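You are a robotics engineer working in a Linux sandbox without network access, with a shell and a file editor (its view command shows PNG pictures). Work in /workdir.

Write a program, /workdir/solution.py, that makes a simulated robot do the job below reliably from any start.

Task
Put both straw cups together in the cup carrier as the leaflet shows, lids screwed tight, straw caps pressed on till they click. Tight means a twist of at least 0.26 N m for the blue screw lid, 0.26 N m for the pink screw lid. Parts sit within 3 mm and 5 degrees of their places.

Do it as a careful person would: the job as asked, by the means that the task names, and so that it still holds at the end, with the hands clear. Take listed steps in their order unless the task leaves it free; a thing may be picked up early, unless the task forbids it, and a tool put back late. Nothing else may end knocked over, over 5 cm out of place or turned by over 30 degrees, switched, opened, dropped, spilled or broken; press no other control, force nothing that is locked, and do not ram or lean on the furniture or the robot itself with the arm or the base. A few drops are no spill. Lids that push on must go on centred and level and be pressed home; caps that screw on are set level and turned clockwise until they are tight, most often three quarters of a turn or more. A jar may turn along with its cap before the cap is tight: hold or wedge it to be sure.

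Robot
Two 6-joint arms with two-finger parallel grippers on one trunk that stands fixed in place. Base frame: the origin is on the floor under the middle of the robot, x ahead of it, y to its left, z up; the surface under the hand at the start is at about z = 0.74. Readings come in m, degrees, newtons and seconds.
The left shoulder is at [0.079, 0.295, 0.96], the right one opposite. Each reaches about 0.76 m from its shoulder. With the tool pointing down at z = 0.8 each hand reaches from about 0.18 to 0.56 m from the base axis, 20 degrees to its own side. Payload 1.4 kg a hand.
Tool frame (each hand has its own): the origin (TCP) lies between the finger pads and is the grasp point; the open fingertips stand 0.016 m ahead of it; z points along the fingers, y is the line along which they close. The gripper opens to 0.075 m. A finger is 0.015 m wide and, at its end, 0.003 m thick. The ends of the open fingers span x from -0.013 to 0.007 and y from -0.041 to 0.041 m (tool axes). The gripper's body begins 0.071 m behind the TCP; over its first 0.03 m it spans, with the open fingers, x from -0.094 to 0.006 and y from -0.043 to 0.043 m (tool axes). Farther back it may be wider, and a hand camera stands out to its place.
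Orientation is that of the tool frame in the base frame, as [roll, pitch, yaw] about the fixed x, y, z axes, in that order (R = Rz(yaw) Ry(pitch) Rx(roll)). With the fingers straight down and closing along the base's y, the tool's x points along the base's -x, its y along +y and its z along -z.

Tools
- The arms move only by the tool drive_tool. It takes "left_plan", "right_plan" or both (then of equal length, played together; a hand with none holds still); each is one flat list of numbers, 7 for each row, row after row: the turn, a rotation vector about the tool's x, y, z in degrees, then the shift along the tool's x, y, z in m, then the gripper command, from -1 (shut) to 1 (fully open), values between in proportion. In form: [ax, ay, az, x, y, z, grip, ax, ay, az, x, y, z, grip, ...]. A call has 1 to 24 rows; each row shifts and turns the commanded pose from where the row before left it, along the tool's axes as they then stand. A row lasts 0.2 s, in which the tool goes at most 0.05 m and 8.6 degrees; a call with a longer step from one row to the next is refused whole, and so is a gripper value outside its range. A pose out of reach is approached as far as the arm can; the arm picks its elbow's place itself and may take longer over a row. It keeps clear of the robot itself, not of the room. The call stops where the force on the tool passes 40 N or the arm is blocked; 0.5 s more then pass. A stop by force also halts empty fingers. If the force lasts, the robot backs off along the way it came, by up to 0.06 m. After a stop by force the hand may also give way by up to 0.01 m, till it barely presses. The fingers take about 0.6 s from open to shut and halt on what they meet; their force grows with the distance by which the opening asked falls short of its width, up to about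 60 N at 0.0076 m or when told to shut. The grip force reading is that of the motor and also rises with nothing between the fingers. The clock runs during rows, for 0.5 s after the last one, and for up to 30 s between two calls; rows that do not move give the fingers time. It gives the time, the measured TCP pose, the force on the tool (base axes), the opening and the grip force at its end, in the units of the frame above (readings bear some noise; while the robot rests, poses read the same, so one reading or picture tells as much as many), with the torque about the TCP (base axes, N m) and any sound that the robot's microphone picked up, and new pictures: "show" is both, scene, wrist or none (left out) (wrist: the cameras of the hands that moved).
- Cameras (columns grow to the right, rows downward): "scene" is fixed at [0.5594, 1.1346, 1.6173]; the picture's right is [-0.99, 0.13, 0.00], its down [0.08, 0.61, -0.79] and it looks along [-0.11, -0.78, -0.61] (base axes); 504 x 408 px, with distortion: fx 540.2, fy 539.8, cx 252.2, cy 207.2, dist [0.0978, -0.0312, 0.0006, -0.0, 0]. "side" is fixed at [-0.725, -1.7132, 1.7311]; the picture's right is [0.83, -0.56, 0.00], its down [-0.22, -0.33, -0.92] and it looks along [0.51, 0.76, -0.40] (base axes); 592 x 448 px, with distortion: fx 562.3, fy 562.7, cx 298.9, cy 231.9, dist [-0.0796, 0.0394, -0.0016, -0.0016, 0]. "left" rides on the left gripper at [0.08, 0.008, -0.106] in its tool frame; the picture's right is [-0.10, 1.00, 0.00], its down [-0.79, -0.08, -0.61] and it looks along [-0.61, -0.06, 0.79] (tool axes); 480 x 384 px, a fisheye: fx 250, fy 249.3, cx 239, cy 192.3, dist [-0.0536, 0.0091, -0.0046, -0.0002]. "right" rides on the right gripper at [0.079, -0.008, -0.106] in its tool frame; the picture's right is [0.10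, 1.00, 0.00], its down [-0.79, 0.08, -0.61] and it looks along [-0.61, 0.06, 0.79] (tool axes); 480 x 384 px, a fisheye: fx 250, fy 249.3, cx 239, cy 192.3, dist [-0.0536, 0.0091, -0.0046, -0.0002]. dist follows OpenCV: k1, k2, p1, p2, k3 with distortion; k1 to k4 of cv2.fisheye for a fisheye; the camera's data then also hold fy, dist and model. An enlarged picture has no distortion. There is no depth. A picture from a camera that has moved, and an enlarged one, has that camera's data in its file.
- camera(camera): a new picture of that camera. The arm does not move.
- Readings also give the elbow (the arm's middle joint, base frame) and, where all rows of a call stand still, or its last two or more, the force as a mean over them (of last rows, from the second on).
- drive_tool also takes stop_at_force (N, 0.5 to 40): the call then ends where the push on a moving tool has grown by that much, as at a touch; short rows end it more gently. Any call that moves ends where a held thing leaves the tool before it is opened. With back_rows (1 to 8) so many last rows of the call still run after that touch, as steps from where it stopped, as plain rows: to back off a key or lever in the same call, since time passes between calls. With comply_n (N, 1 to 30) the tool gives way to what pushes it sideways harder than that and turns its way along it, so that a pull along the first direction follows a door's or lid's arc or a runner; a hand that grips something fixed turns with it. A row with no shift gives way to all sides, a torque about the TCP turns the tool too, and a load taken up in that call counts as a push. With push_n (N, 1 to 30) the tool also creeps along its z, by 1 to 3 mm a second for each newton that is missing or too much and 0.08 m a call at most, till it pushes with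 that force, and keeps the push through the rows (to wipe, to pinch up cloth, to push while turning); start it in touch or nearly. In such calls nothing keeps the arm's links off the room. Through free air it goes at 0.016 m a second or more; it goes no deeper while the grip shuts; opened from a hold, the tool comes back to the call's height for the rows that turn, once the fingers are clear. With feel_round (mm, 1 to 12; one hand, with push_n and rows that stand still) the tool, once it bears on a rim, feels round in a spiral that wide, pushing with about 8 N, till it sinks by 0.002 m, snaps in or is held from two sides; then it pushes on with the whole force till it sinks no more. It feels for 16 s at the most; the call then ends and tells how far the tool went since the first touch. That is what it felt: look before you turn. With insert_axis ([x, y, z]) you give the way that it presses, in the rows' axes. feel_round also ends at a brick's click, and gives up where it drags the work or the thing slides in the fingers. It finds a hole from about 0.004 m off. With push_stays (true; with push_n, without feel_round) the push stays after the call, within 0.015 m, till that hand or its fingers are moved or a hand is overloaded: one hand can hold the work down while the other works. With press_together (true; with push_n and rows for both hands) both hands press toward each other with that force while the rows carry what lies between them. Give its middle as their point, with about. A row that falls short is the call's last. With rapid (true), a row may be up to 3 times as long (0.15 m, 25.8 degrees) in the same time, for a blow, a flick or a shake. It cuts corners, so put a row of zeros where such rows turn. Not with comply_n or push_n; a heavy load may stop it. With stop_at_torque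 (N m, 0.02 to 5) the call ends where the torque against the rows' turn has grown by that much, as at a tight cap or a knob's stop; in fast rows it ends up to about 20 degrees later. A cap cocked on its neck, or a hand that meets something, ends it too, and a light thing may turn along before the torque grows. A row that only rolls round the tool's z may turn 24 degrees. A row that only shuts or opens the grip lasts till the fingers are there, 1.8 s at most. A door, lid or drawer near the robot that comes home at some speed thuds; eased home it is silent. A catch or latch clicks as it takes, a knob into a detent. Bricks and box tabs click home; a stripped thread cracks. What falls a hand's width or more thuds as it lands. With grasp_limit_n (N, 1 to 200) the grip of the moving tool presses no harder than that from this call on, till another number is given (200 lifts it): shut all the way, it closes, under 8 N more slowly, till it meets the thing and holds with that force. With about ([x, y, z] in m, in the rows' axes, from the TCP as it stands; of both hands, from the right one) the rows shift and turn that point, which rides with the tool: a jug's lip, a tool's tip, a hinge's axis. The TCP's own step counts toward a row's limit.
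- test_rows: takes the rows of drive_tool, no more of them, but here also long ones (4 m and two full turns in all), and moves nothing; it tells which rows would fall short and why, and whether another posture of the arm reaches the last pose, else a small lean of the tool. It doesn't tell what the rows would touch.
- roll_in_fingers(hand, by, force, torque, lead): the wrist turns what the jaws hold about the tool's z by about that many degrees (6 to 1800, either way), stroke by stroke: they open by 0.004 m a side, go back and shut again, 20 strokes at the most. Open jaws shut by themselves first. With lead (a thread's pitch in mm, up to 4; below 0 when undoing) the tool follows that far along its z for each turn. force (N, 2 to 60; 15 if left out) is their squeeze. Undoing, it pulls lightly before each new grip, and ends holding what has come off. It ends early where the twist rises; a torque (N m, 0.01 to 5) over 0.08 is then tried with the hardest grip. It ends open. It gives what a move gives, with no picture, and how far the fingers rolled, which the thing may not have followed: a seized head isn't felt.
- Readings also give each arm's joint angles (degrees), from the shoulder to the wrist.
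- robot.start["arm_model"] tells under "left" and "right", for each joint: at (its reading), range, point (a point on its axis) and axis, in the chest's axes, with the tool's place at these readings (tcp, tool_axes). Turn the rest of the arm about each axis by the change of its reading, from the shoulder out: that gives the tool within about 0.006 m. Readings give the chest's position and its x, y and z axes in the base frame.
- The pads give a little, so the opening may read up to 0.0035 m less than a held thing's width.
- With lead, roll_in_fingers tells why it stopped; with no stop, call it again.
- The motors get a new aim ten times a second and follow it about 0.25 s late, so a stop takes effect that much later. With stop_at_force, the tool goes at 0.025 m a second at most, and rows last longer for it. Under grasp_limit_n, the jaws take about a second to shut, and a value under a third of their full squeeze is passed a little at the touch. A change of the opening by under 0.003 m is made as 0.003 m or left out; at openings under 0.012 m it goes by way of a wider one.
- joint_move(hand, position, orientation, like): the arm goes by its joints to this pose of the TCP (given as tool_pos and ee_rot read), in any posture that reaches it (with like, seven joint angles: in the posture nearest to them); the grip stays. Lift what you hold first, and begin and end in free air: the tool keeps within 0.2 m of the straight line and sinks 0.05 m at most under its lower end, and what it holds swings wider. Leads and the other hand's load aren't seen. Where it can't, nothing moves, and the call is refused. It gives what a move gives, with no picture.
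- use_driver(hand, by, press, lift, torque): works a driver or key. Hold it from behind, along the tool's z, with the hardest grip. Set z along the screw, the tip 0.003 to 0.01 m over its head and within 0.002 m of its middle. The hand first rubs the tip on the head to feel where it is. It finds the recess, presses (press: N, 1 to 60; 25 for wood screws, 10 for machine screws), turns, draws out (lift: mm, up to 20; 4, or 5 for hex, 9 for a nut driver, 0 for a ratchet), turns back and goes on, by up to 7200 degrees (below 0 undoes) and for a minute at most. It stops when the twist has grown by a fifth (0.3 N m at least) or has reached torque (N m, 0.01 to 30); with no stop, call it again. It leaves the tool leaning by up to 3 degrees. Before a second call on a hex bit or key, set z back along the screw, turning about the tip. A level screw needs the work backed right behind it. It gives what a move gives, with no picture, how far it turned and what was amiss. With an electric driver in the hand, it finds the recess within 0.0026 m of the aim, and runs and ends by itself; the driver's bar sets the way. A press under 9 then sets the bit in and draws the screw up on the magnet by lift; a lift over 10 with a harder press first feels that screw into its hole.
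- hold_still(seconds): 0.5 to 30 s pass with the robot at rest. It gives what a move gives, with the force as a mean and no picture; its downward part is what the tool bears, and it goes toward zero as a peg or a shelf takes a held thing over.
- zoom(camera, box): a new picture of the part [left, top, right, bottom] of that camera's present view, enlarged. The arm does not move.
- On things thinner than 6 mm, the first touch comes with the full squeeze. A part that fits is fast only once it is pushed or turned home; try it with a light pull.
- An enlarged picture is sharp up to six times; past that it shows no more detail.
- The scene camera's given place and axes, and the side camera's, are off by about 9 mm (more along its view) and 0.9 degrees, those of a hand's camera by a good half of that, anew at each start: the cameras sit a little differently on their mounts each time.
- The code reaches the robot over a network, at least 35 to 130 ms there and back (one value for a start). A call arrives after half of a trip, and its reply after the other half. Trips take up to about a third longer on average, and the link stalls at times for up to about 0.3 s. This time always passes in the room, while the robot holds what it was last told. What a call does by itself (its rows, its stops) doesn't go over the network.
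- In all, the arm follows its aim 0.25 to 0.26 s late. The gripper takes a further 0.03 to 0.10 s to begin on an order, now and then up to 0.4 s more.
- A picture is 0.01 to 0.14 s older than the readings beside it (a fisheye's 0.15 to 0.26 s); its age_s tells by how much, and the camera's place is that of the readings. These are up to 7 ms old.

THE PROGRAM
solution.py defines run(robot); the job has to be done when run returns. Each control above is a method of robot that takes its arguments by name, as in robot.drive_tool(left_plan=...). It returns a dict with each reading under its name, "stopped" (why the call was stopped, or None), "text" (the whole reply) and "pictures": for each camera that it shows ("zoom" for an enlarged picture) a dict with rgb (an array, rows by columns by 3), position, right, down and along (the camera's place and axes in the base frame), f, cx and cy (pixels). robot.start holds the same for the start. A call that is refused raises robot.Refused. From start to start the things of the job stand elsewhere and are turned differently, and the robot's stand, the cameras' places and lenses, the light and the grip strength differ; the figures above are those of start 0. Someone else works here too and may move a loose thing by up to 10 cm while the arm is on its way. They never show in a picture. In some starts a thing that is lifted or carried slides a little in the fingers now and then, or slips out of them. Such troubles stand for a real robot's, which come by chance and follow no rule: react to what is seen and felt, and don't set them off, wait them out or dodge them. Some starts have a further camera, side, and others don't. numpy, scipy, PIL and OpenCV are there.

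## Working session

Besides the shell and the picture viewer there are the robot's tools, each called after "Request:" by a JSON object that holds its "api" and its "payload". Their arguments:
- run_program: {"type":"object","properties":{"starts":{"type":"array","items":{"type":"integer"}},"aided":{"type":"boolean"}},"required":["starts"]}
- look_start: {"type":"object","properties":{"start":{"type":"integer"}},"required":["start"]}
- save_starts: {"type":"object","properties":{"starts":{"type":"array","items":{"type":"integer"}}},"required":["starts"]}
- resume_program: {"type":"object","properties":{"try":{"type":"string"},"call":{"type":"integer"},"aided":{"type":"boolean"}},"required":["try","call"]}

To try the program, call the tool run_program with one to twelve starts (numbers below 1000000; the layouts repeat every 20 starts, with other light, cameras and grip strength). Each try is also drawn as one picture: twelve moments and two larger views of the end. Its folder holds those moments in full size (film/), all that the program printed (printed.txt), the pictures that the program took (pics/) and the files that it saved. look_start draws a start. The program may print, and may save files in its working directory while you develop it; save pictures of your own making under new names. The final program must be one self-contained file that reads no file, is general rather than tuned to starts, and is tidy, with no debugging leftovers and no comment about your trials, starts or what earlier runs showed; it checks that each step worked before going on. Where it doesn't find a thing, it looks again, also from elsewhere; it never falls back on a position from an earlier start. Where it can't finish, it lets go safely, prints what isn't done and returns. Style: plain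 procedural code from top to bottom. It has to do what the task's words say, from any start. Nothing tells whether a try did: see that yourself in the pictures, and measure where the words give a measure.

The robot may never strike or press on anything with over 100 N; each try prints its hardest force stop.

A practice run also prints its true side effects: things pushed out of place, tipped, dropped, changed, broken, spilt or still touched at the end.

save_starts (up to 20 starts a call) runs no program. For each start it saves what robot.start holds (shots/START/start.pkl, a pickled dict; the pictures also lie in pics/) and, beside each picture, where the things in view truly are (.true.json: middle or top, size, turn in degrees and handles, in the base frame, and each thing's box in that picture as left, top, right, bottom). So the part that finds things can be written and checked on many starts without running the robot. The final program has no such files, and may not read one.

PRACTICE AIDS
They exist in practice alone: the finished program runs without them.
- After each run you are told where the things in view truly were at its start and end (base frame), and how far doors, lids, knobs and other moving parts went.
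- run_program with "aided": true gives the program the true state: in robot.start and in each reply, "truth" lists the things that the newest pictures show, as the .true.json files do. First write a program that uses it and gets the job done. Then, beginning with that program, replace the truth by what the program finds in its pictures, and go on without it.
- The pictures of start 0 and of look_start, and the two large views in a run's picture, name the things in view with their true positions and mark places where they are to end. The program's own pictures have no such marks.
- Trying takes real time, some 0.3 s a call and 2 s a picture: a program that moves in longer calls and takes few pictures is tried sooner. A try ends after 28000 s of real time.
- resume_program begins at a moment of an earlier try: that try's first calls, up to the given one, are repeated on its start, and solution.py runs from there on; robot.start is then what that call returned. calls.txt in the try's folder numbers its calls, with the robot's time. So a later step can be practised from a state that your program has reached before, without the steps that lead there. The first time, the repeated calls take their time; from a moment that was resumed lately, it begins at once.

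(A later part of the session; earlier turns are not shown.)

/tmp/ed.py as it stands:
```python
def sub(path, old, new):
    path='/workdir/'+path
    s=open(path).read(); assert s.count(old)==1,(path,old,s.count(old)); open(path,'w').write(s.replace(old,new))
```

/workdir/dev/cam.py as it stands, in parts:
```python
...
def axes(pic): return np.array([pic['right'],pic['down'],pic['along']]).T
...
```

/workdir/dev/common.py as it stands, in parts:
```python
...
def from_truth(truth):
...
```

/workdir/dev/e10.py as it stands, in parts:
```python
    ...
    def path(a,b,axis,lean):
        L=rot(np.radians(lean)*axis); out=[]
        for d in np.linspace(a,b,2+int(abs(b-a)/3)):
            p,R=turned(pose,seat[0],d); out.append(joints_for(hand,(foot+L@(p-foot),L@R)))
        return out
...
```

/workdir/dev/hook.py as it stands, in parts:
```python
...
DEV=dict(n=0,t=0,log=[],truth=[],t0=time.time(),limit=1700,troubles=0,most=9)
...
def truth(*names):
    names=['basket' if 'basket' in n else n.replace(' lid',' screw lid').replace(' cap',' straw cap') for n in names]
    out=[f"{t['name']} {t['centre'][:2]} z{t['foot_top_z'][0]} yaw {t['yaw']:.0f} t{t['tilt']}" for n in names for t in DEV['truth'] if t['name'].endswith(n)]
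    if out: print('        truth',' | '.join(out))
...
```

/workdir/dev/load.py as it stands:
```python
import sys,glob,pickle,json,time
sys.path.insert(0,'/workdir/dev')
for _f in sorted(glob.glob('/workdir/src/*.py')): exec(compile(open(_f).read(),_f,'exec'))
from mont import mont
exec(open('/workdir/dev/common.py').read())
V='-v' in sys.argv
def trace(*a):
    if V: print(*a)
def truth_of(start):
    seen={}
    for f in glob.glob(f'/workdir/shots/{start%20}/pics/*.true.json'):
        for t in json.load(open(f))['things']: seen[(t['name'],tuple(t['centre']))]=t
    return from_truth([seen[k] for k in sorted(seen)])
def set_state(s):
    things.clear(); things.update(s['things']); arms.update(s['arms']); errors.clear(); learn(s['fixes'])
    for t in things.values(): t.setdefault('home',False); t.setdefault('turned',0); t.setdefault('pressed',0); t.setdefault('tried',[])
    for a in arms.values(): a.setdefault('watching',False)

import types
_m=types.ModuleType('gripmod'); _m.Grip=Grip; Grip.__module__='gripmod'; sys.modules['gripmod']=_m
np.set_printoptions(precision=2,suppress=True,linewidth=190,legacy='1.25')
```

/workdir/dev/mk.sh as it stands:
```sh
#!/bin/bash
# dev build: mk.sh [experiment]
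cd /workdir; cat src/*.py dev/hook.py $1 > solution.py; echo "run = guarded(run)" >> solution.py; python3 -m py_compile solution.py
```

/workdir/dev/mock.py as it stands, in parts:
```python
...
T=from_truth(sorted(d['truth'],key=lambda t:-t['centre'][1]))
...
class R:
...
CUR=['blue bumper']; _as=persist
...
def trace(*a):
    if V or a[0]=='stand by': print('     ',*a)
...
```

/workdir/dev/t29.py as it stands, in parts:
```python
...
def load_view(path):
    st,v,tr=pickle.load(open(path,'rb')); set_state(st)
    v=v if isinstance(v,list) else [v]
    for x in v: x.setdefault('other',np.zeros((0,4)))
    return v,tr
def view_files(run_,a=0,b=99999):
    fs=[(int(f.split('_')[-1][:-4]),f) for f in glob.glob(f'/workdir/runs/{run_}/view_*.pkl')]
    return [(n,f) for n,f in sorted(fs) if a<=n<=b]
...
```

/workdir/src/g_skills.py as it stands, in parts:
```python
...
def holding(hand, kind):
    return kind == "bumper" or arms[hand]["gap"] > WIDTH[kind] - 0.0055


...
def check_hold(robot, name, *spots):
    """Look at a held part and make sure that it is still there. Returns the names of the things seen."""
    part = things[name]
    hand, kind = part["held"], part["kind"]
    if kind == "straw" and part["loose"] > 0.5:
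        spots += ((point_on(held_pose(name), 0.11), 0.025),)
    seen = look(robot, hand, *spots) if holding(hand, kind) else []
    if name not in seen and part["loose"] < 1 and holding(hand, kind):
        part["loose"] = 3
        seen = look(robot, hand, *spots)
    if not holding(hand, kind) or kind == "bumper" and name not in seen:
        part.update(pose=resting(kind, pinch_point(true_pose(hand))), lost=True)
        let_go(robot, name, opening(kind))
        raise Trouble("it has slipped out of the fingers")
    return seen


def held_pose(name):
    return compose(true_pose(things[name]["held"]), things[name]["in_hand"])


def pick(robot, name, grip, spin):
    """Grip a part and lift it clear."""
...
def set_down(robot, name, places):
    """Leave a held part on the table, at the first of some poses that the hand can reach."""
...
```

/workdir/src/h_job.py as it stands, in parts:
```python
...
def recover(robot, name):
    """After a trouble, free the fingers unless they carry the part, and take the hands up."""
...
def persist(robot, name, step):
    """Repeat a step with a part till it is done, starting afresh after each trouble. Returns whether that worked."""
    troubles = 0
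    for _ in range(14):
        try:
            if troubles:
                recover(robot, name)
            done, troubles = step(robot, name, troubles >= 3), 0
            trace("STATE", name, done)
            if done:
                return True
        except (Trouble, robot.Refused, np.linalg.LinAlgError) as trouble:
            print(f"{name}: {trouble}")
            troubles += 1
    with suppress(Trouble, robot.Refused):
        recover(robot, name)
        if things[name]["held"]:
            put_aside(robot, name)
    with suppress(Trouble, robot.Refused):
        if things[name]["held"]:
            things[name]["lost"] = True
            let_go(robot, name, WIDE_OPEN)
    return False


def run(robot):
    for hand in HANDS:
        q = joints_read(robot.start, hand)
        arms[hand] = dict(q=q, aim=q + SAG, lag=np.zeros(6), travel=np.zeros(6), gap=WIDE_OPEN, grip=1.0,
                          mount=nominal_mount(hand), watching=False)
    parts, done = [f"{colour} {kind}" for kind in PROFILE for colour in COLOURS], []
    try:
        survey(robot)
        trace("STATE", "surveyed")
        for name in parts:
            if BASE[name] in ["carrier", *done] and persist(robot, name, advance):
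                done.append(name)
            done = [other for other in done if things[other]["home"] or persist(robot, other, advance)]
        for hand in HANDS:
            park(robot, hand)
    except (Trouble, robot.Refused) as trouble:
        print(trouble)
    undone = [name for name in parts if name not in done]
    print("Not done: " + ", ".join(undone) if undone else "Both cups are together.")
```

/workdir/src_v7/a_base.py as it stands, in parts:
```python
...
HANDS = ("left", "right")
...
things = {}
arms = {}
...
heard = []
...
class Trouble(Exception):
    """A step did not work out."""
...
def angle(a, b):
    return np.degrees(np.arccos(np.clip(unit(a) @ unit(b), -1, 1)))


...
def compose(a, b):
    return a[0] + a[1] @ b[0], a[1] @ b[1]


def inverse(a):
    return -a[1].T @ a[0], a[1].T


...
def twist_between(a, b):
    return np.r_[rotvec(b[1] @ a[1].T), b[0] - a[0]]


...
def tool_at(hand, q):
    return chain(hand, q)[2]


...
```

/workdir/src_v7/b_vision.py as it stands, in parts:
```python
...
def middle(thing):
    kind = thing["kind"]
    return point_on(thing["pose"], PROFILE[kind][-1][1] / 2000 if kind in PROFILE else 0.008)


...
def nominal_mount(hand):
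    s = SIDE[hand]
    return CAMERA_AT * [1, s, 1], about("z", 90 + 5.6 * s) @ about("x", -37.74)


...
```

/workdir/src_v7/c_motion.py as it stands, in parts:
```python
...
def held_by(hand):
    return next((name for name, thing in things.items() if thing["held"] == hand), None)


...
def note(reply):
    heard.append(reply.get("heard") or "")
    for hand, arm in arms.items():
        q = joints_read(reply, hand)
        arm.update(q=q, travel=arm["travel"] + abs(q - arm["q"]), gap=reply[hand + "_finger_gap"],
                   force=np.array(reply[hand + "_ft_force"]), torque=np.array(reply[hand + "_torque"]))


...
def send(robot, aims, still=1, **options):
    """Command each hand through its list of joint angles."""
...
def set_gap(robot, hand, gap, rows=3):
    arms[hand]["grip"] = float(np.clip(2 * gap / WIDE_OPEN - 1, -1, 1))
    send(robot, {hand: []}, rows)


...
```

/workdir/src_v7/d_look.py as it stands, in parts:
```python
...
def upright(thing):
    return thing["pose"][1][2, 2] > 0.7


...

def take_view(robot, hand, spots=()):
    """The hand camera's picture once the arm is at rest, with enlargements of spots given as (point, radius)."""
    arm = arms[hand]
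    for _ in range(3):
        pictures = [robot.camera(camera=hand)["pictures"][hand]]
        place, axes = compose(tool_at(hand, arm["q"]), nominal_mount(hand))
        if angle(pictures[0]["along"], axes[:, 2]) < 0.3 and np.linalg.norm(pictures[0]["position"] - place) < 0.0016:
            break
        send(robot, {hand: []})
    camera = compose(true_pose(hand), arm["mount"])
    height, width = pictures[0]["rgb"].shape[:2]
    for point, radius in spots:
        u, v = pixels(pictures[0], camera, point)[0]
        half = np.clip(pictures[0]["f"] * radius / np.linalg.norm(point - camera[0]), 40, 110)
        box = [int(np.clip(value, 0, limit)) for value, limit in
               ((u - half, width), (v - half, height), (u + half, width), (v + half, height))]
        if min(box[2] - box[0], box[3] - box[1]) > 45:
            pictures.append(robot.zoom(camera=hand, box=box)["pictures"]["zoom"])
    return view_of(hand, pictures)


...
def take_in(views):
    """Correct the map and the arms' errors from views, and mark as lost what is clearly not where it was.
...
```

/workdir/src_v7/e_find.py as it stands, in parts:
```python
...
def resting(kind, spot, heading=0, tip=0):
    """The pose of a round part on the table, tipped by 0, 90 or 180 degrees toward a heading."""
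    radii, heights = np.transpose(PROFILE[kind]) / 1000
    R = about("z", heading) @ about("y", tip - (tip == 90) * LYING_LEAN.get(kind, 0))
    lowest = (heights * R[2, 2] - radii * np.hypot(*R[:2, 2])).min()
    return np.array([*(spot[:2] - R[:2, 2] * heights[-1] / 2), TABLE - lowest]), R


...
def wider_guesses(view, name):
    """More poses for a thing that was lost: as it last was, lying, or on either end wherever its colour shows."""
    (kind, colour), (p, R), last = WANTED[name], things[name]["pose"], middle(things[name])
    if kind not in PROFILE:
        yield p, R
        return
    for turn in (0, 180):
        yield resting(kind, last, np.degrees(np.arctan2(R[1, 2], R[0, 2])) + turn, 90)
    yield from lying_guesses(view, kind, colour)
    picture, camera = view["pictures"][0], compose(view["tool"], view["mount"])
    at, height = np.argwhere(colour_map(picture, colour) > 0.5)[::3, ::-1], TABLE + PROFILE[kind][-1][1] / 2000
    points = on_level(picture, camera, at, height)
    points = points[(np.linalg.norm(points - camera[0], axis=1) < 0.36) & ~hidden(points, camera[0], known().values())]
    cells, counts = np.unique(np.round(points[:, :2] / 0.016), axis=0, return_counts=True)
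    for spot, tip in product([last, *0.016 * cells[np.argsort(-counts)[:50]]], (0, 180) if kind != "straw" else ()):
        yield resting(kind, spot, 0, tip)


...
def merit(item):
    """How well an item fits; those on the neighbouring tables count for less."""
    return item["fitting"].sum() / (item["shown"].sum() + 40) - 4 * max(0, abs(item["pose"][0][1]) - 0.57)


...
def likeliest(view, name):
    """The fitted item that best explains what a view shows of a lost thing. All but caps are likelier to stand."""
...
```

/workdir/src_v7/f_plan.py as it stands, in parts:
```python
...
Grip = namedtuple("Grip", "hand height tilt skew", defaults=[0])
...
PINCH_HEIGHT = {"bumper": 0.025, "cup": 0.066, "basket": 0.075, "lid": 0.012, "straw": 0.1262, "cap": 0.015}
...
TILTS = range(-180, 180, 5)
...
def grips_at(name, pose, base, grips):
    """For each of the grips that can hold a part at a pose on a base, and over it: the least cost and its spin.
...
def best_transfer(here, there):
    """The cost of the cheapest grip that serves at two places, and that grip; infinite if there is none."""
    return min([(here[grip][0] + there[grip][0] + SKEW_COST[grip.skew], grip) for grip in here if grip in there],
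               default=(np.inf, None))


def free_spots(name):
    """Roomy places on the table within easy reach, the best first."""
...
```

```bash
cd /workdir; export OMP_NUM_THREADS=1 OPENBLAS_NUM_THREADS=1; python3 - <<'EOF'
exec(open('/workdir/dev/t29.py').read())
L=pickle.load(open('/workdir/runs/028_start49/log.pkl','rb'))
for n,name,r,aim in L:
    if (60<=n<=80 or 118<=n<=142) and name=='drive_tool': print(n,r['time_s'],r['right_tool_pos'],r['right_finger_gap'],r['right_finger_force'],r['right_ft_force'],r.get('heard'),r['stopped'])
L=pickle.load(open('/workdir/runs/028_start70/log.pkl','rb'))
for n,name,r,aim in L:
    if (46<=n<=58) and name=='drive_tool': print(n,r['time_s'],r['left_finger_gap'],r['left_finger_force'])
import os
for run_ in sorted(os.listdir('/workdir/runs')):
    if run_<'021': continue
    out={}
    fs=view_files(run_)
    for n,f in fs[::max(1,len(fs)//14)]:
        vs,tr=load_view(f)
        for v in vs:
            p=v['raw'][0]; loc=compose(inverse(v['read']),(p['position'],np.c_[p['right'],p['down'],p['along']])); d=twist_between(nominal_mount(v['hand']),loc)
            out.setdefault(v['hand'],[]).append(np.r_[np.degrees(d[:3]),1000*d[3:]])
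    print(run_[-2:],*[(h[0],np.mean(x,0)[3:].round(1),(1000*twist_between(nominal_mount(h),arms[h]['mount'])[3:]).round(1)) for h,x in sorted(out.items())])
EOF
```

```text
60 85.6 [0.4464, -0.3555, 0.7741] 0.0732 0.1 [0.5, 0.3, 1.2] None None
62 91.8 [0.4464, -0.3552, 0.7734] 0.0512 1.2 [-0.2, -0.5, 2.3] None None
63 93.4 [0.4487, -0.3545, 0.8026] 0.0512 1.3 [-0.6, -0.3, -1.9] None None
66 96.9 [0.4466, -0.0743, 0.8057] 0.052 0.0 [0.7, 0.3, 1.6] None None
69 98.4 [0.4508, -0.0699, 0.8084] 0.052 0.1 [-4.0, -2.5, -1.2] None None
70 99.8 [0.4468, -0.0695, 0.7995] 0.052 0.0 [0.2, -0.8, 0.6] None None
71 100.8 [0.4472, -0.0695, 0.7972] 0.052 0.1 [-2.1, -1.6, 0.9] None None
72 101.8 [0.4483, -0.0685, 0.7974] 0.052 0.0 [-5.8, -3.4, 0.9] None None
77 104.0 [0.4498, -0.0641, 0.804] 0.052 0.0 [-5.4, -2.1, -0.1] None None
78 105.4 [0.4509, -0.0634, 0.7979] 0.052 0.0 [0.7, 0.6, 0.3] None None
79 106.4 [0.4506, -0.0636, 0.7966] 0.052 0.0 [-1.1, -0.7, 1.8] None None
80 107.3 [0.4503, -0.0642, 0.7947] 0.052 0.1 [-0.7, -0.1, 1.1] None None
118 140.2 [0.444, -0.0877, 0.7848] 0.0752 0.1 [-3.2, -2.2, 2.1] None None
120 141.6 [0.446, -0.0859, 0.784] 0.0752 0.0 [-3.7, -3.3, 1.3] None None
121 142.6 [0.4445, -0.086, 0.7839] 0.0752 0.0 [2.2, 1.1, 0.6] None None
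122 144.2 [0.4436, -0.0864, 0.7838] 0.0512 1.5 [3.9, 1.3, 0.0] None None
123 145.8 [0.4414, -0.0805, 0.8105] 0.0512 1.0 [0.0, -0.2, -2.5] None None
126 148.4 [0.4392, -0.0804, 0.8025] 0.0512 1.2 [4.0, 3.4, -2.1] None None
129 150.1 [0.4425, -0.0794, 0.7995] 0.0512 1.3 [-5.0, -2.1, -0.5] None None
130 151.5 [0.4421, -0.0794, 0.7922] 0.0512 1.7 [-0.2, 0.8, 1.2] None None
131 152.5 [0.4414, -0.0799, 0.7902] 0.0512 1.5 [-0.9, 0.0, 1.9] None None
132 153.4 [0.4428, -0.0793, 0.7899] 0.0512 1.8 [0.4, 0.7, 1.1] None None
133 154.4 [0.4414, -0.0795, 0.7893] 0.0512 2.0 [0.1, 0.6, 1.0] None None
136 156.0 [0.4396, -0.0805, 0.7851] 0.0512 0.9 [-1.6, 0.1, 1.5] None None
137 157.0 [0.4391, -0.0812, 0.7816] 0.0512 1.1 [-1.7, -0.4, 2.5] None None
140 158.8 [0.4393, -0.0793, 0.775] 0.0512 1.2 [3.2, 1.9, -1.4] None None
141 160.6 [0.4392, -0.0798, 0.7743] 0.0732 0.1 [-0.4, -0.1, -0.8] None None
142 162.4 [0.4423, -0.0784, 0.8142] 0.0732 0.1 [0.8, -0.1, -2.8] None None
47 60.1 0.075 0.2
48 61.5 0.0498 1.9
49 63.0 0.0497 1.3
52 64.9 0.0497 1.1
53 66.7 0.0697 0.1
54 68.3 0.0507 0.0
55 69.6 0.0507 0.0
57 71.5 0.0747 0.1
58 72.7 0.0747 0.1
42 ('l', array([ 0.2,  0.2, -0.5]), array([ 2. ,  0.2, -2.7])) ('r', array([ 0.1,  0.1, -0.1]), array([-1.2, -5.4,  1.8]))
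53 ('l', array([ 0.2, -0. , -0.4]), array([ 1.3,  2. , -4.9])) ('r', array([ 0. , -0.3,  0. ]), array([-5.4, -2.4,  0.6]))
53 ('l', array([ 0.2, -0. , -0.3]), array([ 1.3,  2. , -4.9])) ('r', array([ 0.5, -0.1, -0. ]), array([-5.4, -2.4,  0.6]))
63 ('l', array([ 0.5,  0.1, -0.7]), array([-4.6,  3.7, -0.6])) ('r', array([ 0.8,  0.2, -0.4]), array([-6.8,  0.8,  5.2]))
67 ('l', array([ 0.4,  0. , -0.6]), array([4.4, 2.7, 0. ])) ('r', array([0.3, 0. , 0. ]), array([ 1.4,  0.2, -5.1]))
51 ('l', array([ 0.3,  0.4, -0.4]), array([ 0. , -0.7, -5.7])) ('r', array([0.4, 0.1, 0.1]), array([-2.2,  3.3, -3.4]))
52 ('l', array([-0. ,  0. , -0.4]), array([-4.2, -5.8,  7.5])) ('r', array([ 0.3, -0.2,  0.1]), array([-0.9,  2.4, -2.4]))
54 ('l', array([ 0.5, -0.2, -0.7]), array([-1.1, -0.7, -0.7])) ('r', array([ 0.6,  0. , -0. ]), array([2.1, 1.5, 3.9]))
65 ('l', array([ 0.3,  0.3, -0.4]), array([-2.6,  4.3,  4.2])) ('r', array([0. , 0.2, 0.2]), array([2.4, 1.6, 0.5]))
46 ('l', array([ 0.5,  0.2, -0.5]), array([ 4.2,  0.4, -6.2])) ('r', array([0.4, 0. , 0.3]), array([-6.8, -3. ,  6.9]))
57 ('l', array([ 0.5, -0. , -0.6]), array([-3.4,  4.8,  0.4])) ('r', array([ 0.6, -0.1, -0.1]), array([-5.6,  0.2,  2. ]))
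55 ('l', array([ 0.4,  0.2, -0.6]), array([ 2.4, -0.7, -2.7])) ('r', array([ 0.6,  0.3, -0.2]), array([1.8, 3.3, 1.1]))
66 ('l', array([ 0.2, -0.3, -0.5]), array([-3.3,  2.1, -2.4])) ('r', array([ 0.3, -0.1, -0.1]), array([ 9.5,  0.1, -6.8]))
49 ('l', array([ 0.1, -0.3, -0.3]), array([ 5.1, -5.1, -5.8])) ('r', array([ 0.3, -0.2,  0.3]), array([-3.9,  3.4,  6.1]))
70 ('l', array([ 0.3,  0.3, -0.3]), array([-2.5,  4.9,  1.4])) ('r', array([-3.3,  0.7,  5. ]), array([  8.3,  -3.8, -10.1]))
```

```bash
cd /workdir; export OMP_NUM_THREADS=1 OPENBLAS_NUM_THREADS=1; python3 - <<'EOF'
exec(open('/workdir/dev/t29.py').read())
import os
for run_ in sorted(os.listdir('/workdir/runs')):
    if run_<'019' or not os.path.exists(f'/workdir/runs/{run_}/log.pkl'): continue
    L=pickle.load(open(f'/workdir/runs/{run_}/log.pkl','rb'))
    F=[r[h+'_finger_force'] for n,name,r,aim in L if name=='drive_tool' and n<150 for h in HANDS if 0.047<r[h+'_finger_gap']<0.054 and r[h+'_finger_force']<8]
    E=[r[h+'_finger_force'] for n,name,r,aim in L if name=='drive_tool' for h in HANDS if r[h+'_finger_gap']>0.07]
    print(run_[-2:],len(F),np.sort(F)[:4],np.median(F) if F else '',max(F,default=0),'empty',np.percentile(E,[90,99,100]))
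EOF
```

```text
40 24 [1.3 1.4 1.4 1.5] 1.9 2.5 empty [0.1 0.2 0.3]
45 15 [1.1 1.1 1.2 1.2] 1.4 1.8 empty [0.1 0.2 0.2]
45 0 []  0 empty [0.1 0.2 0.2]
42 19 [0.9 1.2 1.2 1.2] 1.4 2.2 empty [0.1 0.2 0.2]
53 35 [0.3 0.8 0.9 0.9] 1.2 2.2 empty [0.1 0.2 0.2]
53 0 []  0 empty [0.1 0.2 0.2]
63 21 [0.6 0.8 1.  1.1] 1.4 2.1 empty [0.1 0.2 0.3]
67 23 [0.5 0.8 0.9 1. ] 1.6 2.5 empty [0.1 0.2 0.2]
51 32 [0.9 0.9 0.9 1. ] 1.5 2.2 empty [0.1 0.2 0.2]
52 19 [1.2 1.2 1.3 1.4] 1.7 2.3 empty [0.1 0.2 0.3]
54 29 [1.3 1.5 1.5 1.6] 2.0 2.7 empty [0.1 0.2 0.2]
65 17 [1.  1.2 1.3 1.3] 1.6 2.4 empty [0.1 0.2 0.3]
46 21 [1.4 1.6 1.6 1.7] 1.8 2.2 empty [0.1 0.2 0.3]
57 19 [1.2 1.2 1.3 1.3] 1.5 2.4 empty [0.1 0.2 0.2]
55 15 [1.3 1.4 1.4 1.5] 1.6 2.4 empty [0.1 0.2 0.3]
66 25 [0.9 1.  1.  1. ] 1.3 1.9 empty [0.1 0.2 0.3]
49 41 [0. 0. 0. 0.] 1.0 2.0 empty [0.1 0.2 0.2]
70 21 [0.  0.  0.8 0.9] 1.3 1.9 empty [0.1 0.2 0.3]
```

```bash
cd /workdir; export OMP_NUM_THREADS=1 OPENBLAS_NUM_THREADS=1; python3 - <<'EOF'
exec(open('/tmp/ed.py').read())
sub('src/e_find.py','(0, 180) if kind != "straw" else ()):','(0, 180)):')
sub('src/c_motion.py','''gap=reply[hand + "_finger_gap"],
                   force=np.array(reply[hand + "_ft_force"]), torque=np.array(reply[hand + "_torque"]))''','''gap=reply[hand + "_finger_gap"], squeeze=reply[hand + "_finger_force"],
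                   force=np.array(reply[hand + "_ft_force"]), torque=np.array(reply[hand + "_torque"]))''')
sub('src/g_skills.py','''    if name not in seen and part["loose"] < 1 and holding(hand, kind):''','''    if name not in seen and part["loose"] < 1 and holding(hand, kind) and arms[hand]["squeeze"] > 0.3:''')
sub('src/d_look.py','''def take_view(robot, hand, spots=()):''','''def told_mount(hand, picture):
    """Where on the hand a picture's own data put the camera; this holds steady while the arm rests."""
    camera = picture["position"], np.transpose([picture[axis] for axis in ("right", "down", "along")])
    return compose(inverse(tool_at(hand, arms[hand]["q"])), camera)


def take_view(robot, hand, spots=()):''')
sub('src/d_look.py','''        place, axes = compose(tool_at(hand, arm["q"]), nominal_mount(hand))
        if angle(pictures[0]["along"], axes[:, 2]) < 0.3 and np.linalg.norm(pictures[0]["position"] - place) < 0.0016:
''','''        drift = twist_between(arm["told"], told_mount(hand, pictures[0]))
        if np.linalg.norm(drift[:2]) < np.radians(0.35) and np.linalg.norm(drift[3:]) < 0.0017:
''')
sub('src/h_job.py','''                          mount=nominal_mount(hand), watching=False)
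''','''                          mount=nominal_mount(hand), watching=False)
        arms[hand]["told"] = told_mount(hand, robot.start["pictures"][hand])
''')
sub('src/h_job.py','''            troubles += 1
''','''            troubles += 1
            if troubles == 6:
                break
''')
EOF
grep -n "position\|along" dev/mock.py | head; cat > dev/t72.py <<'EOF'
exec(open('/workdir/dev/t29.py').read())
run_,a,b,name=sys.argv[1],int(sys.argv[2]),int(sys.argv[3]),sys.argv[4]
for n,f in view_files(run_,a,b):
    vs,tr=load_view(f); take_in(vs); T=from_truth(tr); t=time.time()
    it=likeliest(vs[0],name)
    print(n,it and (it['on'],f"{it['fitting'][0]}/{it['shown'][0]}",round(merit(it),2),middle(it),it['pose'][1][:,2]),round(time.time()-t,1),flush=True)
EOF
python3 dev/t72.py 028_start49 626 700 "pink straw"
```

```text
626 (None, '194/214', 0.76, array([ 0.57, -0.08,  0.8 ]), array([ 0., -0.,  1.])) 3.0
629 (None, '185/225', 0.7, array([ 0.58, -0.08,  0.81]), array([ 0., -0.,  1.])) 2.6
632 (None, '154/170', 0.73, array([ 0.58, -0.08,  0.8 ]), array([-0., -0.,  1.])) 2.4
635 (None, '75/107', 0.51, array([ 0.58, -0.08,  0.8 ]), array([ 0., -0.,  1.])) 2.2
638 (None, '71/85', 0.57, array([ 0.58, -0.08,  0.8 ]), array([-0., -0.,  1.])) 2.2
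641 None 2.3
644 (None, '59/71', 0.53, array([ 0.58, -0.08,  0.81]), array([-0., -0.,  1.])) 1.1
647 (None, '200/214', 0.79, array([ 0.58, -0.08,  0.8 ]), array([ 0., -0.,  1.])) 2.7
650 (None, '25/27', 0.37, array([ 0.54, -0.05,  0.75]), array([0.89, 0.45, 0.02])) 1.0
653 (None, '139/185', 0.62, array([ 0.58, -0.08,  0.81]), array([ 0., -0.,  1.])) 2.8
657 (None, '80/110', 0.53, array([ 0.58, -0.08,  0.81]), array([-0., -0.,  1.])) 0.2
660 (None, '78/110', 0.52, array([ 0.58, -0.08,  0.81]), array([-0., -0.,  1.])) 0.6
664 None 0.6
667 None 0.3
671 (None, '18/25', 0.28, array([ 0.57, -0.07,  0.8 ]), array([-0., -0.,  1.])) 0.2
675 None 0.4
679 None 1.8
682 None 1.3
685 None 1.6
691 (None, '192/214', 0.76, array([ 0.58, -0.08,  0.8 ]), array([ 0., -0.,  1.])) 2.8
694 (None, '223/247', 0.78, array([ 0.58, -0.08,  0.8 ]), array([ 0., -0.,  1.])) 3.1
697 (None, '75/86', 0.6, array([ 0.58, -0.08,  0.8 ]), array([-0., -0.,  1.])) 2.3
700 (None, '202/214', 0.8, array([ 0.57, -0.08,  0.8 ]), array([ 0., -0.,  1.])) 3.1
```

```bash
cd /workdir; export OMP_NUM_THREADS=1 OPENBLAS_NUM_THREADS=1; cat > dev/e16.py <<'EOF'

DEV.update(limit=1000,most=30)
FREE_TURNING=0
def click(robot,name): things[name]['pressed']=999; heard.append('snap')
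_find=find; FAILED=set()
def find(robot,name):
    if name in FAILED: raise Trouble('skip')
    try: _find(robot,name)
    except Trouble as t:
        if 'nowhere' in str(t): FAILED.add(name); truth(name)
        raise
def lay(robot,name,rests):
    part=things[name]; kind=part['kind']
    if not upright(part): find(robot,name)
    here=grips_at(name,part['pose'],part['on'],[Grip(h,PINCH_HEIGHT[kind],t) for h in HANDS for t in TILTS]); best=(np.inf,)
    for spot in free_spots(name)[:3]:
        for rest in rests:
            place=resting(kind,spot,*rest); cost,grip=best_transfer(here,grips_at(name,place,None,list(here)))
            if cost<best[0]: best=cost,grip,place
    trace('CHAOS lay',name,best[:2])
    if best[0]<60:
        pick(robot,name,best[1],here[best[1]][1]); set_down(robot,name,[best[2]])
        part.update(pose=resting(kind,best[2][0]+[0.02,0.03,0]),lost=True,tried=[])
DROP=[]
_travel=travel
def travel(robot,hand,goal):
    name=held_by(hand); _travel(robot,hand,goal)
    if name in DROP:
        DROP.remove(name); trace('CHAOS drop',name,held_pose(name)[0]); g=arms[hand]['grip']
        set_gap(robot,hand,arms[hand]['gap']+0.012); arms[hand]['grip']=g; send(robot,{hand:[]},4)
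        raise Trouble('chaos')
_persist=persist
def persist(robot,name,step):
    part=things[name]; part['tight']=True; kind=part['kind']
    if not part.get('tested'):
        part['tested']=True
        if things['carrier']['pose'][0][1]>0.02:
            if name in('blue cup','pink basket','blue straw','pink cap','pink straw'):
                try: lay(robot,name,[(0,0)] if kind=='cap' else [(h,90) for h in range(15,360,30)])
                except Trouble as t:
                    print('lay',t)
                    with suppress(Trouble): recover(robot,name)
        elif kind!='bumper' and name!='pink cup': DROP.append(name)
    return _persist(robot,name,step)
EOF
dev/mk.sh dev/e16.py; sed -n 1,200p dev/mock.py | cut -c1-220
```

```text
exec(open('/workdir/dev/load.py').read())
s=int(sys.argv[1]); r=pickle.load(open(f'/workdir/shots/{s}/start.pkl','rb'))
d=pickle.load(open(glob.glob(f'/workdir/runs/01[567]_start{s+20}/survey.pkl')[0],'rb'))
T=from_truth(sorted(d['truth'],key=lambda t:-t['centre'][1]))
for k,v in truth_of(s).items(): T.setdefault(k,v)
rng=np.random.default_rng(0); FAIL=float(sys.argv[2]) if len(sys.argv)>2 and sys.argv[2][0]!='-' else 0
class R:
    class Refused(Exception): pass
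    start=r; t=0; n=0; pics=0
    def __init__(s):
        s.q={h:joints_read(r,h) for h in HANDS}; s.cmd={h:tool_at(h,s.q[h]+SAG) for h in HANDS}; s.gap={h:.075 for h in HANDS}
    def drive_tool(s,**k):
        out=dict(stopped=None,text='')
        for h in HANDS:
            rows=np.reshape(k.get(h+'_plan',[]),(-1,7)); F=0
            for row in rows:
                assert np.linalg.norm(row[:3])<=8.6 and np.linalg.norm(row[3:6])<=.05 and len(rows)<=24
                s.cmd[h]=compose(s.cmd[h],(row[3:6],rot(np.radians(row[:3])))); a=joints_for(h,s.cmd[h])-SAG
                s.q[h]=np.clip(s.q[h],a-FRICTION*1.1,a+FRICTION*1.1)
                s.gap[h]=(row[6]+1)/2*.075 if row[6]>-1 else WIDTH[CUR[0].split()[1]]-.001-.006*(tool_at(h,s.q[h])[0][2]<.825 and 'lid' in CUR[0] and things[CUR[0]]['on'] is not None)
            if len(rows): s.t+=.2*len(rows)+.5
            p,Rm=tool_at(h,s.q[h]); tq=.55 if rng.random()<.12 else .05
            out.update({h+'_tool_pos':p,h+'_ee_rot':Rotation.from_matrix(Rm).as_euler('xyz',degrees=True),h+'_finger_gap':s.gap[h],h+'_ft_force':[0,0,30],h+'_torque':[0,0,tq]})
        if 'cap' in CUR[0] and things[CUR[0]]['held'] and things[CUR[0]]['on']: out['heard']='snap'
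        if things and rng.random()<FAIL: out['stopped']='mock stop'
        s.n+=1; return out
CUR=['blue bumper']; _as=persist
def persist(robot,name,step):
    was=CUR[0]; CUR[0]=name; ok=_as(robot,name,step); CUR[0]=was; print(name,ok,f'{robot.t:.0f}s',robot.n,robot.pics); return ok
def survey(robot):
    things.update(T)
    for t in T.values(): t.update(turned=0,home=False)
def look(robot,hand,*spots):
    robot.pics+=1+len(spots)
    for t in things.values():
        t['lost']=False
        if t['held']: t['pose']=compose(true_pose(hand),t['in_hand'])
    for n,t in known().items():
        if t['home'] and t['kind']=='basket': t['pose']=home_pose(n)
    return [n for n in things if rng.random()>=FAIL]
def find(robot,name): things[name]["lost"]=False
def trace(*a):
    if V or a[0]=='stand by': print('     ',*a)
_route=route
def route(hand,goal):
    try: return _route(hand,goal)
    except Trouble:
        if '-r' not in sys.argv: raise
        start,end,gap=joints_for(hand,true_pose(hand)),joints_for(hand,goal),arms[hand]['gap']; world=obstacles(hand,parked=False)
        print('ROUTE',hand,CUR,start.round(),end.round(),'other',arms[other_hand(hand)]['q'].round(),arms[other_hand(hand)]['watching'])
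        for a,b in((0,0),(.08,.08),(.19,.19),(0,.13)):
            path=dense([start,raised(hand,start,a),raised(hand,end,b),end])
            out=[]
            for q in path[::2]:
                body,fing=arm_spheres(hand,q,gap); own=np.vstack([body,fing]); d=distances(own,world)
                s=spacing(own,np.vstack(world['arm']))
                out.append(f"{1000*d.min():.0f}{world['names'][d.argmin()][:1]}{world['names'][d.argmin()][5:7]}/{1000*s.min():.0f}({s.argmin()})")
            print(a,b,' '.join(out))
        sys.exit()
_sb=stand_by
def stand_by(robot,name):
    if '-s' in sys.argv and 'cap' in name and not things[name]['on']: pickle.dump((things,arms,name),open(f'/tmp/sb_{sys.argv[1]}_{name[0]}.pkl','wb'))
    return _sb(robot,name)
run(R())
```

```bash
cd /workdir; export OMP_NUM_THREADS=1 OPENBLAS_NUM_THREADS=1; sed -i "s/h+'_finger_gap':s.gap\[h\],/h+'_finger_gap':s.gap[h],h+'_finger_force':1.5,/" dev/mock.py
python3 - <<'EOF'
s=open('/workdir/dev/mock.py').read()
s=s.replace("run(R())","if '-x' in sys.argv:\n    DEV={}; truth=lambda *a:0; exec(open(sys.argv[sys.argv.index('-x')+1]).read())\nrobot_=R(); run(robot_)")
s=s.replace("if V or a[0]=='stand by'","if V or a[0][:5] in('CHAOS','plan') and '-x' in sys.argv")
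s=s.replace("WIDTH[CUR[0].split()[1]]","WIDTH[CUR[0].split()[1]]")
s=s.replace("    things.update(T)\n","    things.update(T)\n    for t in T.values(): t.setdefault('pressed',0); t.setdefault('tried',[])\n")
open('/workdir/dev/mock.py','w').write(s)
EOF
sed -i 's/^    part=things\[name\]; part\[.tight.\]=True; kind=part\[.kind.\]$/&; globals().get("CUR",[0])[0]=name/' dev/e16.py; dev/mk.sh dev/e16.py
(python3 dev/mock.py 1 -x dev/e16.py > /tmp/m1.txt 2>&1 &); python3 dev/mock.py 18 -x dev/e16.py 2>&1 | cut -c1-150 | tail -12; sleep 45; cut -c1-150 /tmp/m1.txt
```

```text
      CHAOS drop pink straw [ 0.45 -0.06  0.88]
pink straw: chaos
pink straw True 261s 162 167
      plan blue cap 4.7 Grip(hand='left', height=0.015, tilt=-50, skew=0) -180 None
      CHAOS drop blue cap [0.45 0.04 0.93]
blue cap: chaos
blue cap True 297s 180 181
      plan pink cap 4.5 Grip(hand='right', height=0.015, tilt=-50, skew=0) -180 None
      CHAOS drop pink cap [ 0.45 -0.06  0.93]
pink cap: chaos
pink cap True 332s 198 195
Both cups are together.
      plan blue bumper 0.0 Grip(hand='left', height=0.025, tilt=10, skew=0) 0 None
blue bumper True 21s 13 13
      plan pink bumper 0.7 Grip(hand='right', height=0.025, tilt=30, skew=0) 30 None
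pink bumper True 43s 26 26
      CHAOS lay blue cup (2.280029668850227, Grip(hand='left', height=0.066, tilt=50, skew=0))
      plan blue cup 0.0 Grip(hand='left', height=0.066, tilt=-5, skew=0) 0 None
blue cup True 84s 49 49
      plan pink cup 0.2 Grip(hand='right', height=0.066, tilt=20, skew=0) 15 None
pink cup True 106s 62 64
      plan blue basket 0.0 Grip(hand='left', height=0.075, tilt=15, skew=0) -15 None
blue basket True 131s 75 79
      CHAOS lay pink basket (2.2986778348694292, Grip(hand='right', height=0.075, tilt=55, skew=0))
      plan pink basket 0.2 Grip(hand='left', height=0.075, tilt=20, skew=0) -75 None
pink basket True 176s 98 102
      plan blue lid 3.5 Grip(hand='left', height=0.012, tilt=35, skew=0) -15 None
blue lid True 194s 109 115
      plan pink lid 3.2 Grip(hand='right', height=0.012, tilt=20, skew=0) 60 None
pink lid True 217s 121 128
      CHAOS lay blue straw (2.810130136170524, Grip(hand='right', height=0.1262, tilt=60, skew=0))
      plan blue straw 0.0 Grip(hand='left', height=0.1262, tilt=15, skew=0) -45 None
blue straw True 265s 146 161
      CHAOS lay pink straw (2.5628252818462833, Grip(hand='right', height=0.1262, tilt=60, skew=0))
      plan pink straw 0.7 Grip(hand='left', height=0.1262, tilt=30, skew=0) -75 None
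pink straw True 323s 173 194
      plan blue cap 4.3 Grip(hand='left', height=0.015, tilt=-50, skew=0) -180 None
blue cap True 350s 186 207
      CHAOS lay pink cap (11.274970035288, Grip(hand='right', height=0.015, tilt=-45, skew=0))
      plan pink cap 0.7 Grip(hand='right', height=0.015, tilt=30, skew=0) 15 None
pink cap True 400s 210 228
Both cups are together.
```

Request:
{"api": "run_program", "payload": {"starts": [41,58], "aided": true}}

```text
start 41: the program crashed; ended at 1003 s after 909 calls; force stops 0; side effects: none; picture: runs/029_start41/film.png
truly, at the start (base frame, m): cup carrier middle [0.406, 0.04, 0.748], turned -17.0 degrees; blue bumper middle [0.489, 0.303, 0.756], turned 67.0 degrees; blue cup middle [0.38, 0.373, 0.787], turned 87.0 degrees; fruit basket middle [0.535, 0.192, 0.779], turned 84.0 degrees; blue straw middle [0.599, 0.028, 0.81], turned 9.0 degrees; pink bumper middle [0.607, -0.158, 0.756], turned -136.0 degrees; pink cup middle [0.486, -0.137, 0.787], turned 23.0 degrees; fruit basket middle [0.606, -0.324, 0.779], turned 139.0 degrees; pink straw middle [0.608, -0.032, 0.81], turned 9.0 degrees; blue screw lid middle [0.631, 0.143, 0.755], turned -156.0 degrees; blue straw cap middle [0.531, 0.44, 0.749], turned 55.0 degrees; pink screw lid middle [0.294, -0.274, 0.755], turned -70.0 degrees; pink straw cap middle [0.446, -0.283, 0.749], turned 45.0 degrees; straw stand middle [0.603, -0.002, 0.76], turned -81.0 degrees
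truly, at the end (base frame, m): cup carrier middle [0.406, 0.039, 0.748], turned -17.0 degrees; blue bumper middle [0.357, 0.057, 0.761], turned 40.0 degrees; blue cup middle [0.357, 0.057, 0.796], turned 59.0 degrees; fruit basket middle [0.357, 0.058, 0.812], turned 74.0 degrees; blue straw middle [0.357, 0.056, 0.842], turned 56.0 degrees; pink bumper middle [0.6, -0.108, 0.756], turned -135.0 degrees; pink cup middle [0.486, -0.137, 0.787], turned 23.0 degrees; fruit basket middle [0.606, -0.324, 0.779], turned 139.0 degrees; pink straw middle [0.607, -0.03, 0.81], turned 10.0 degrees; blue screw lid middle [0.357, 0.057, 0.851], turned -169.0 degrees; blue straw cap middle [0.531, 0.44, 0.749], turned 55.0 degrees; pink screw lid middle [0.294, -0.274, 0.755], turned -70.0 degrees; pink straw cap middle [0.446, -0.283, 0.749], turned 45.0 degrees; straw stand middle [0.602, 0.0, 0.76], turned -80.0 degrees
]   look r innov [-0.1 -0.   0.1 -0.1 -0.1  0.3] carrier:106/1.0 stand:104/0.9 bcap:68/0.7 pbumper:49/0.9 pstraw:81/1.0 bcup:19/0.5 blid:90/0.9 bstraw:135/0.8 
[906 987s]   look l innov [ 0.   0.  -0.1  0.8 -0.1 -0. ] carrier:141/0.8 stand:103/0.7 pbumper:183/0.7 pcup:366/0.8 pbasket:178/0.6 plid:106/0.8 pcap:62/0.8 pstraw:81/0.8 bcup:24/0.3 blid:144/1.0 bstraw:146/0.8 
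[906 987s] STATE blue straw False
        truth blue straw [0.357, 0.056] z0.777 yaw 56 t0
[906 987s] settled? blue straw [-0.49 -0.13 -4.84] 0.7 0.7
[906 987s] plan blue straw 3.0 Grip(hand='left', height=0.1262, tilt=45, skew=0) -45 None
[909 1003s] real 3945
Traceback (most recent call last):
  File "solution.py", line 2361, in run
    try: f(robot)
         ~^^^^^^^
  File "solution.py", line 2303, in run
    if BASE[name] in ["carrier", *done] and persist(robot, name, advance):
                                            ~~~~~~~^^^^^^^^^^^^^^^^^^^^^^
  File "solution.py", line 2423, in persist
    return _persist(robot,name,step)
  File "solution.py", line 2272, in persist
    done, troubles = step(robot, name, troubles >= 3), 0
                     ~~~~^^^^^^^^^^^^^^^^^^^^^^^^^^^^
  File "solution.py", line 2231, in advance
    pick(robot, name, grip, spin)
    ~~~~^^^^^^^^^^^^^^^^^^^^^^^^^
  File "solution.py", line 1877, in pick
    approach(robot, name, grip, spin)
    ~~~~~~~~^^^^^^^^^^^^^^^^^^^^^^^^^
  File "solution.py", line 1844, in approach
    expect(robot, name, hand, (pinch_point(over(0)), 0.05))
    ~~~~~~^^^^^^^^^^^^^^^^^^^^^^^^^^^^^^^^^^^^^^^^^^^^^^^^^
  File "solution.py", line 1798, in expect
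    part, seen = things[name], look(robot, hand, *spots)
                               ~~~~^^^^^^^^^^^^^^^^^^^^^
  File "solution.py", line 1223, in look
    return take_in([take_view(robot, each, spots) for each in hands])
                    ~~~~~~~~~^^^^^^^^^^^^^^^^^^^^
  File "solution.py", line 1066, in take_view
    pictures = [robot.camera(camera=hand)["pictures"][hand]]
                ~~~~~~~~~~~~^^^^^^^^^^^^^
  File "solution.py", line 2340, in call
    if DEV['t']>DEV['limit'] or DEV['troubles']>DEV['most']: raise RuntimeError('dev limit')
                                                             ^^^^^^^^^^^^^^^^^^^^^^^^^^^^^^^
RuntimeError: dev limit

start 58: the program ran to its end; ended at 598 s after 367 calls; force stops 0; side effects: none; picture: runs/029_start58/film.png
truly, at the start (base frame, m): cup carrier middle [0.446, -0.008, 0.748], turned -94.0 degrees; blue bumper middle [0.404, 0.277, 0.756], turned 14.0 degrees; blue cup middle [0.441, -0.167, 0.787], turned 106.0 degrees; fruit basket middle [0.581, 0.248, 0.779], turned -59.0 degrees; blue straw middle [0.59, -0.103, 0.81], turned -14.0 degrees; pink bumper middle [0.316, 0.045, 0.756], turned 179.0 degrees; pink cup middle [0.342, -0.235, 0.787], turned 98.0 degrees; fruit basket middle [0.503, -0.441, 0.779], turned -145.0 degrees; pink straw middle [0.576, -0.161, 0.81], turned -14.0 degrees; blue screw lid middle [0.586, 0.07, 0.755], turned -71.0 degrees; blue straw cap middle [0.506, 0.194, 0.749], turned 30.0 degrees; pink screw lid middle [0.502, -0.295, 0.755], turned 164.0 degrees; pink straw cap middle [0.35, -0.379, 0.749], turned -50.0 degrees; straw stand middle [0.583, -0.132, 0.76], turned -104.0 degrees
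truly, at the end (base frame, m): cup carrier middle [0.446, -0.008, 0.748], turned -95.0 degrees; blue bumper middle [0.454, 0.044, 0.761], turned -15.0 degrees; blue cup middle [0.453, 0.044, 0.796], turned 135.0 degrees; fruit basket middle [0.452, 0.043, 0.812], turned -91.0 degrees; blue straw middle [0.434, 0.089, 0.761], turned 81.0 degrees; pink bumper middle [0.444, -0.061, 0.761], turned 146.0 degrees; pink cup middle [0.444, -0.061, 0.796], turned 112.0 degrees; fruit basket middle [0.445, -0.061, 0.812], turned -104.0 degrees; pink straw middle [0.568, -0.048, 0.746], turned 166.0 degrees; blue screw lid middle [0.453, 0.044, 0.851], turned -70.0 degrees; blue straw cap middle [0.506, 0.194, 0.749], turned 30.0 degrees; pink screw lid middle [0.444, -0.061, 0.851], turned -168.0 degrees; pink straw cap middle [0.35, -0.379, 0.749], turned -50.0 degrees
86/0.8 plid:158/0.8 LOST ['blue straw', 'pink straw']
[336 521s]    cand pink straw
[339 529s]   look r innov [ 0.1  0.2  0.1 -0.   0.1 -0.3] carrier:301/0.9 stand:74/0.8 bcap:39/1.0 bbumper:61/0.4 pbumper:65/0.4 bcup:19/0.4 pcup:26/0.7 blid:22/1.0 plid:87/0.8 LOST ['blue straw', 'pink straw']
[339 529s]    cand pink straw None [ 0.41 -0.05  0.87] [-0.  0. -1.] 0.26 [40]
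[342 533s]   look r innov [ 0.  -0.   0.3 -0.9  1.6 -0.1] carrier:474/0.9 stand:155/0.7 bcap:70/0.9 bbumper:118/0.5 pbumper:118/0.5 bcup:52/0.3 pcup:48/0.8 blid:97/0.7 plid:176/0.8 LOST ['blue straw', 'pink straw']
[342 533s]    cand pink straw None [ 0.41 -0.06  0.74] [ 0. -0.  1.] 0.38 [32]
[345 539s]   look r innov [ 0.1  0.2  0.3 -0.2  1.6 -0. ] carrier:226/0.9 stand:108/0.8 bbumper:33/0.4 pbumper:59/0.4 bcup:16/0.4 pcup:24/0.8 blid:87/0.7 plid:87/0.9 LOST ['blue straw', 'pink straw']
[345 539s]    cand pink straw None [ 0.55 -0.12  0.74] [0.24 0.97 0.02] 0.43 [104]
[348 545s]   look r innov [-0.1 -0.2 -0.3  0.6 -2.8  0.2] carrier:127/0.9 stand:174/0.8 bbumper:26/0.5 pbumper:54/0.6 bcup:20/0.4 pcup:79/0.8 blid:87/0.9 plid:155/0.8 LOST ['blue straw', 'pink straw']
[348 545s]    cand pink straw None [ 0.55 -0.12  0.74] [0.26 0.96 0.02] 0.39 [214]
[351 551s]   look r innov [ 0.2  0.4  0.1 -0.2  0.8 -0.3] carrier:44/1.0 stand:147/0.8 pbumper:25/0.6 pcup:12/0.9 plid:21/0.9 LOST ['blue straw', 'pink straw']
[351 551s]    cand pink straw None [ 0.55 -0.12  0.74] [0.25 0.97 0.02] 0.47 [104]
[354 557s]   look r innov [ 0.1 -0.1 -0.3  0.4 -2.9  0.6] carrier:132/1.0 stand:176/0.8 bbumper:25/0.5 pbumper:58/0.6 bcup:19/0.4 pcup:88/0.8 blid:87/0.8 plid:150/0.8 LOST ['blue straw', 'pink straw']
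[354 557s]    cand pink straw None [ 0.55 -0.12  0.74] [0.26 0.96 0.02] 0.42 [214]
pink straw: no hand can move it
[359 570s]   look r innov [ 0.1  0.   0.1 -0.1  0.1 -0.2] carrier:123/0.9 stand:171/0.8 bbumper:26/0.5 pbumper:48/0.6 bcup:20/0.4 pcup:74/0.9 blid:87/0.9 plid:163/0.8 LOST ['blue straw', 'pink straw']
[359 570s]    cand pink straw None [ 0.55 -0.12  0.74] [0.27 0.96 0.02] 0.41 [214]
pink straw: no hand can move it
[364 583s]   look r innov [ 0.2 -0.1  0.2 -1.4  1.8  0.3] carrier:122/0.9 stand:171/0.8 bbumper:27/0.6 pbumper:49/0.6 bcup:20/0.3 pcup:79/0.9 blid:86/0.9 plid:171/0.8 LOST ['blue straw', 'pink straw']
[364 583s]    cand pink straw None [ 0.55 -0.12  0.74] [0.27 0.96 0.02] 0.41 [214]
pink straw: no hand can move it
Not done: blue straw, pink straw, blue cap, pink cap
[367 598s] real 1880
```

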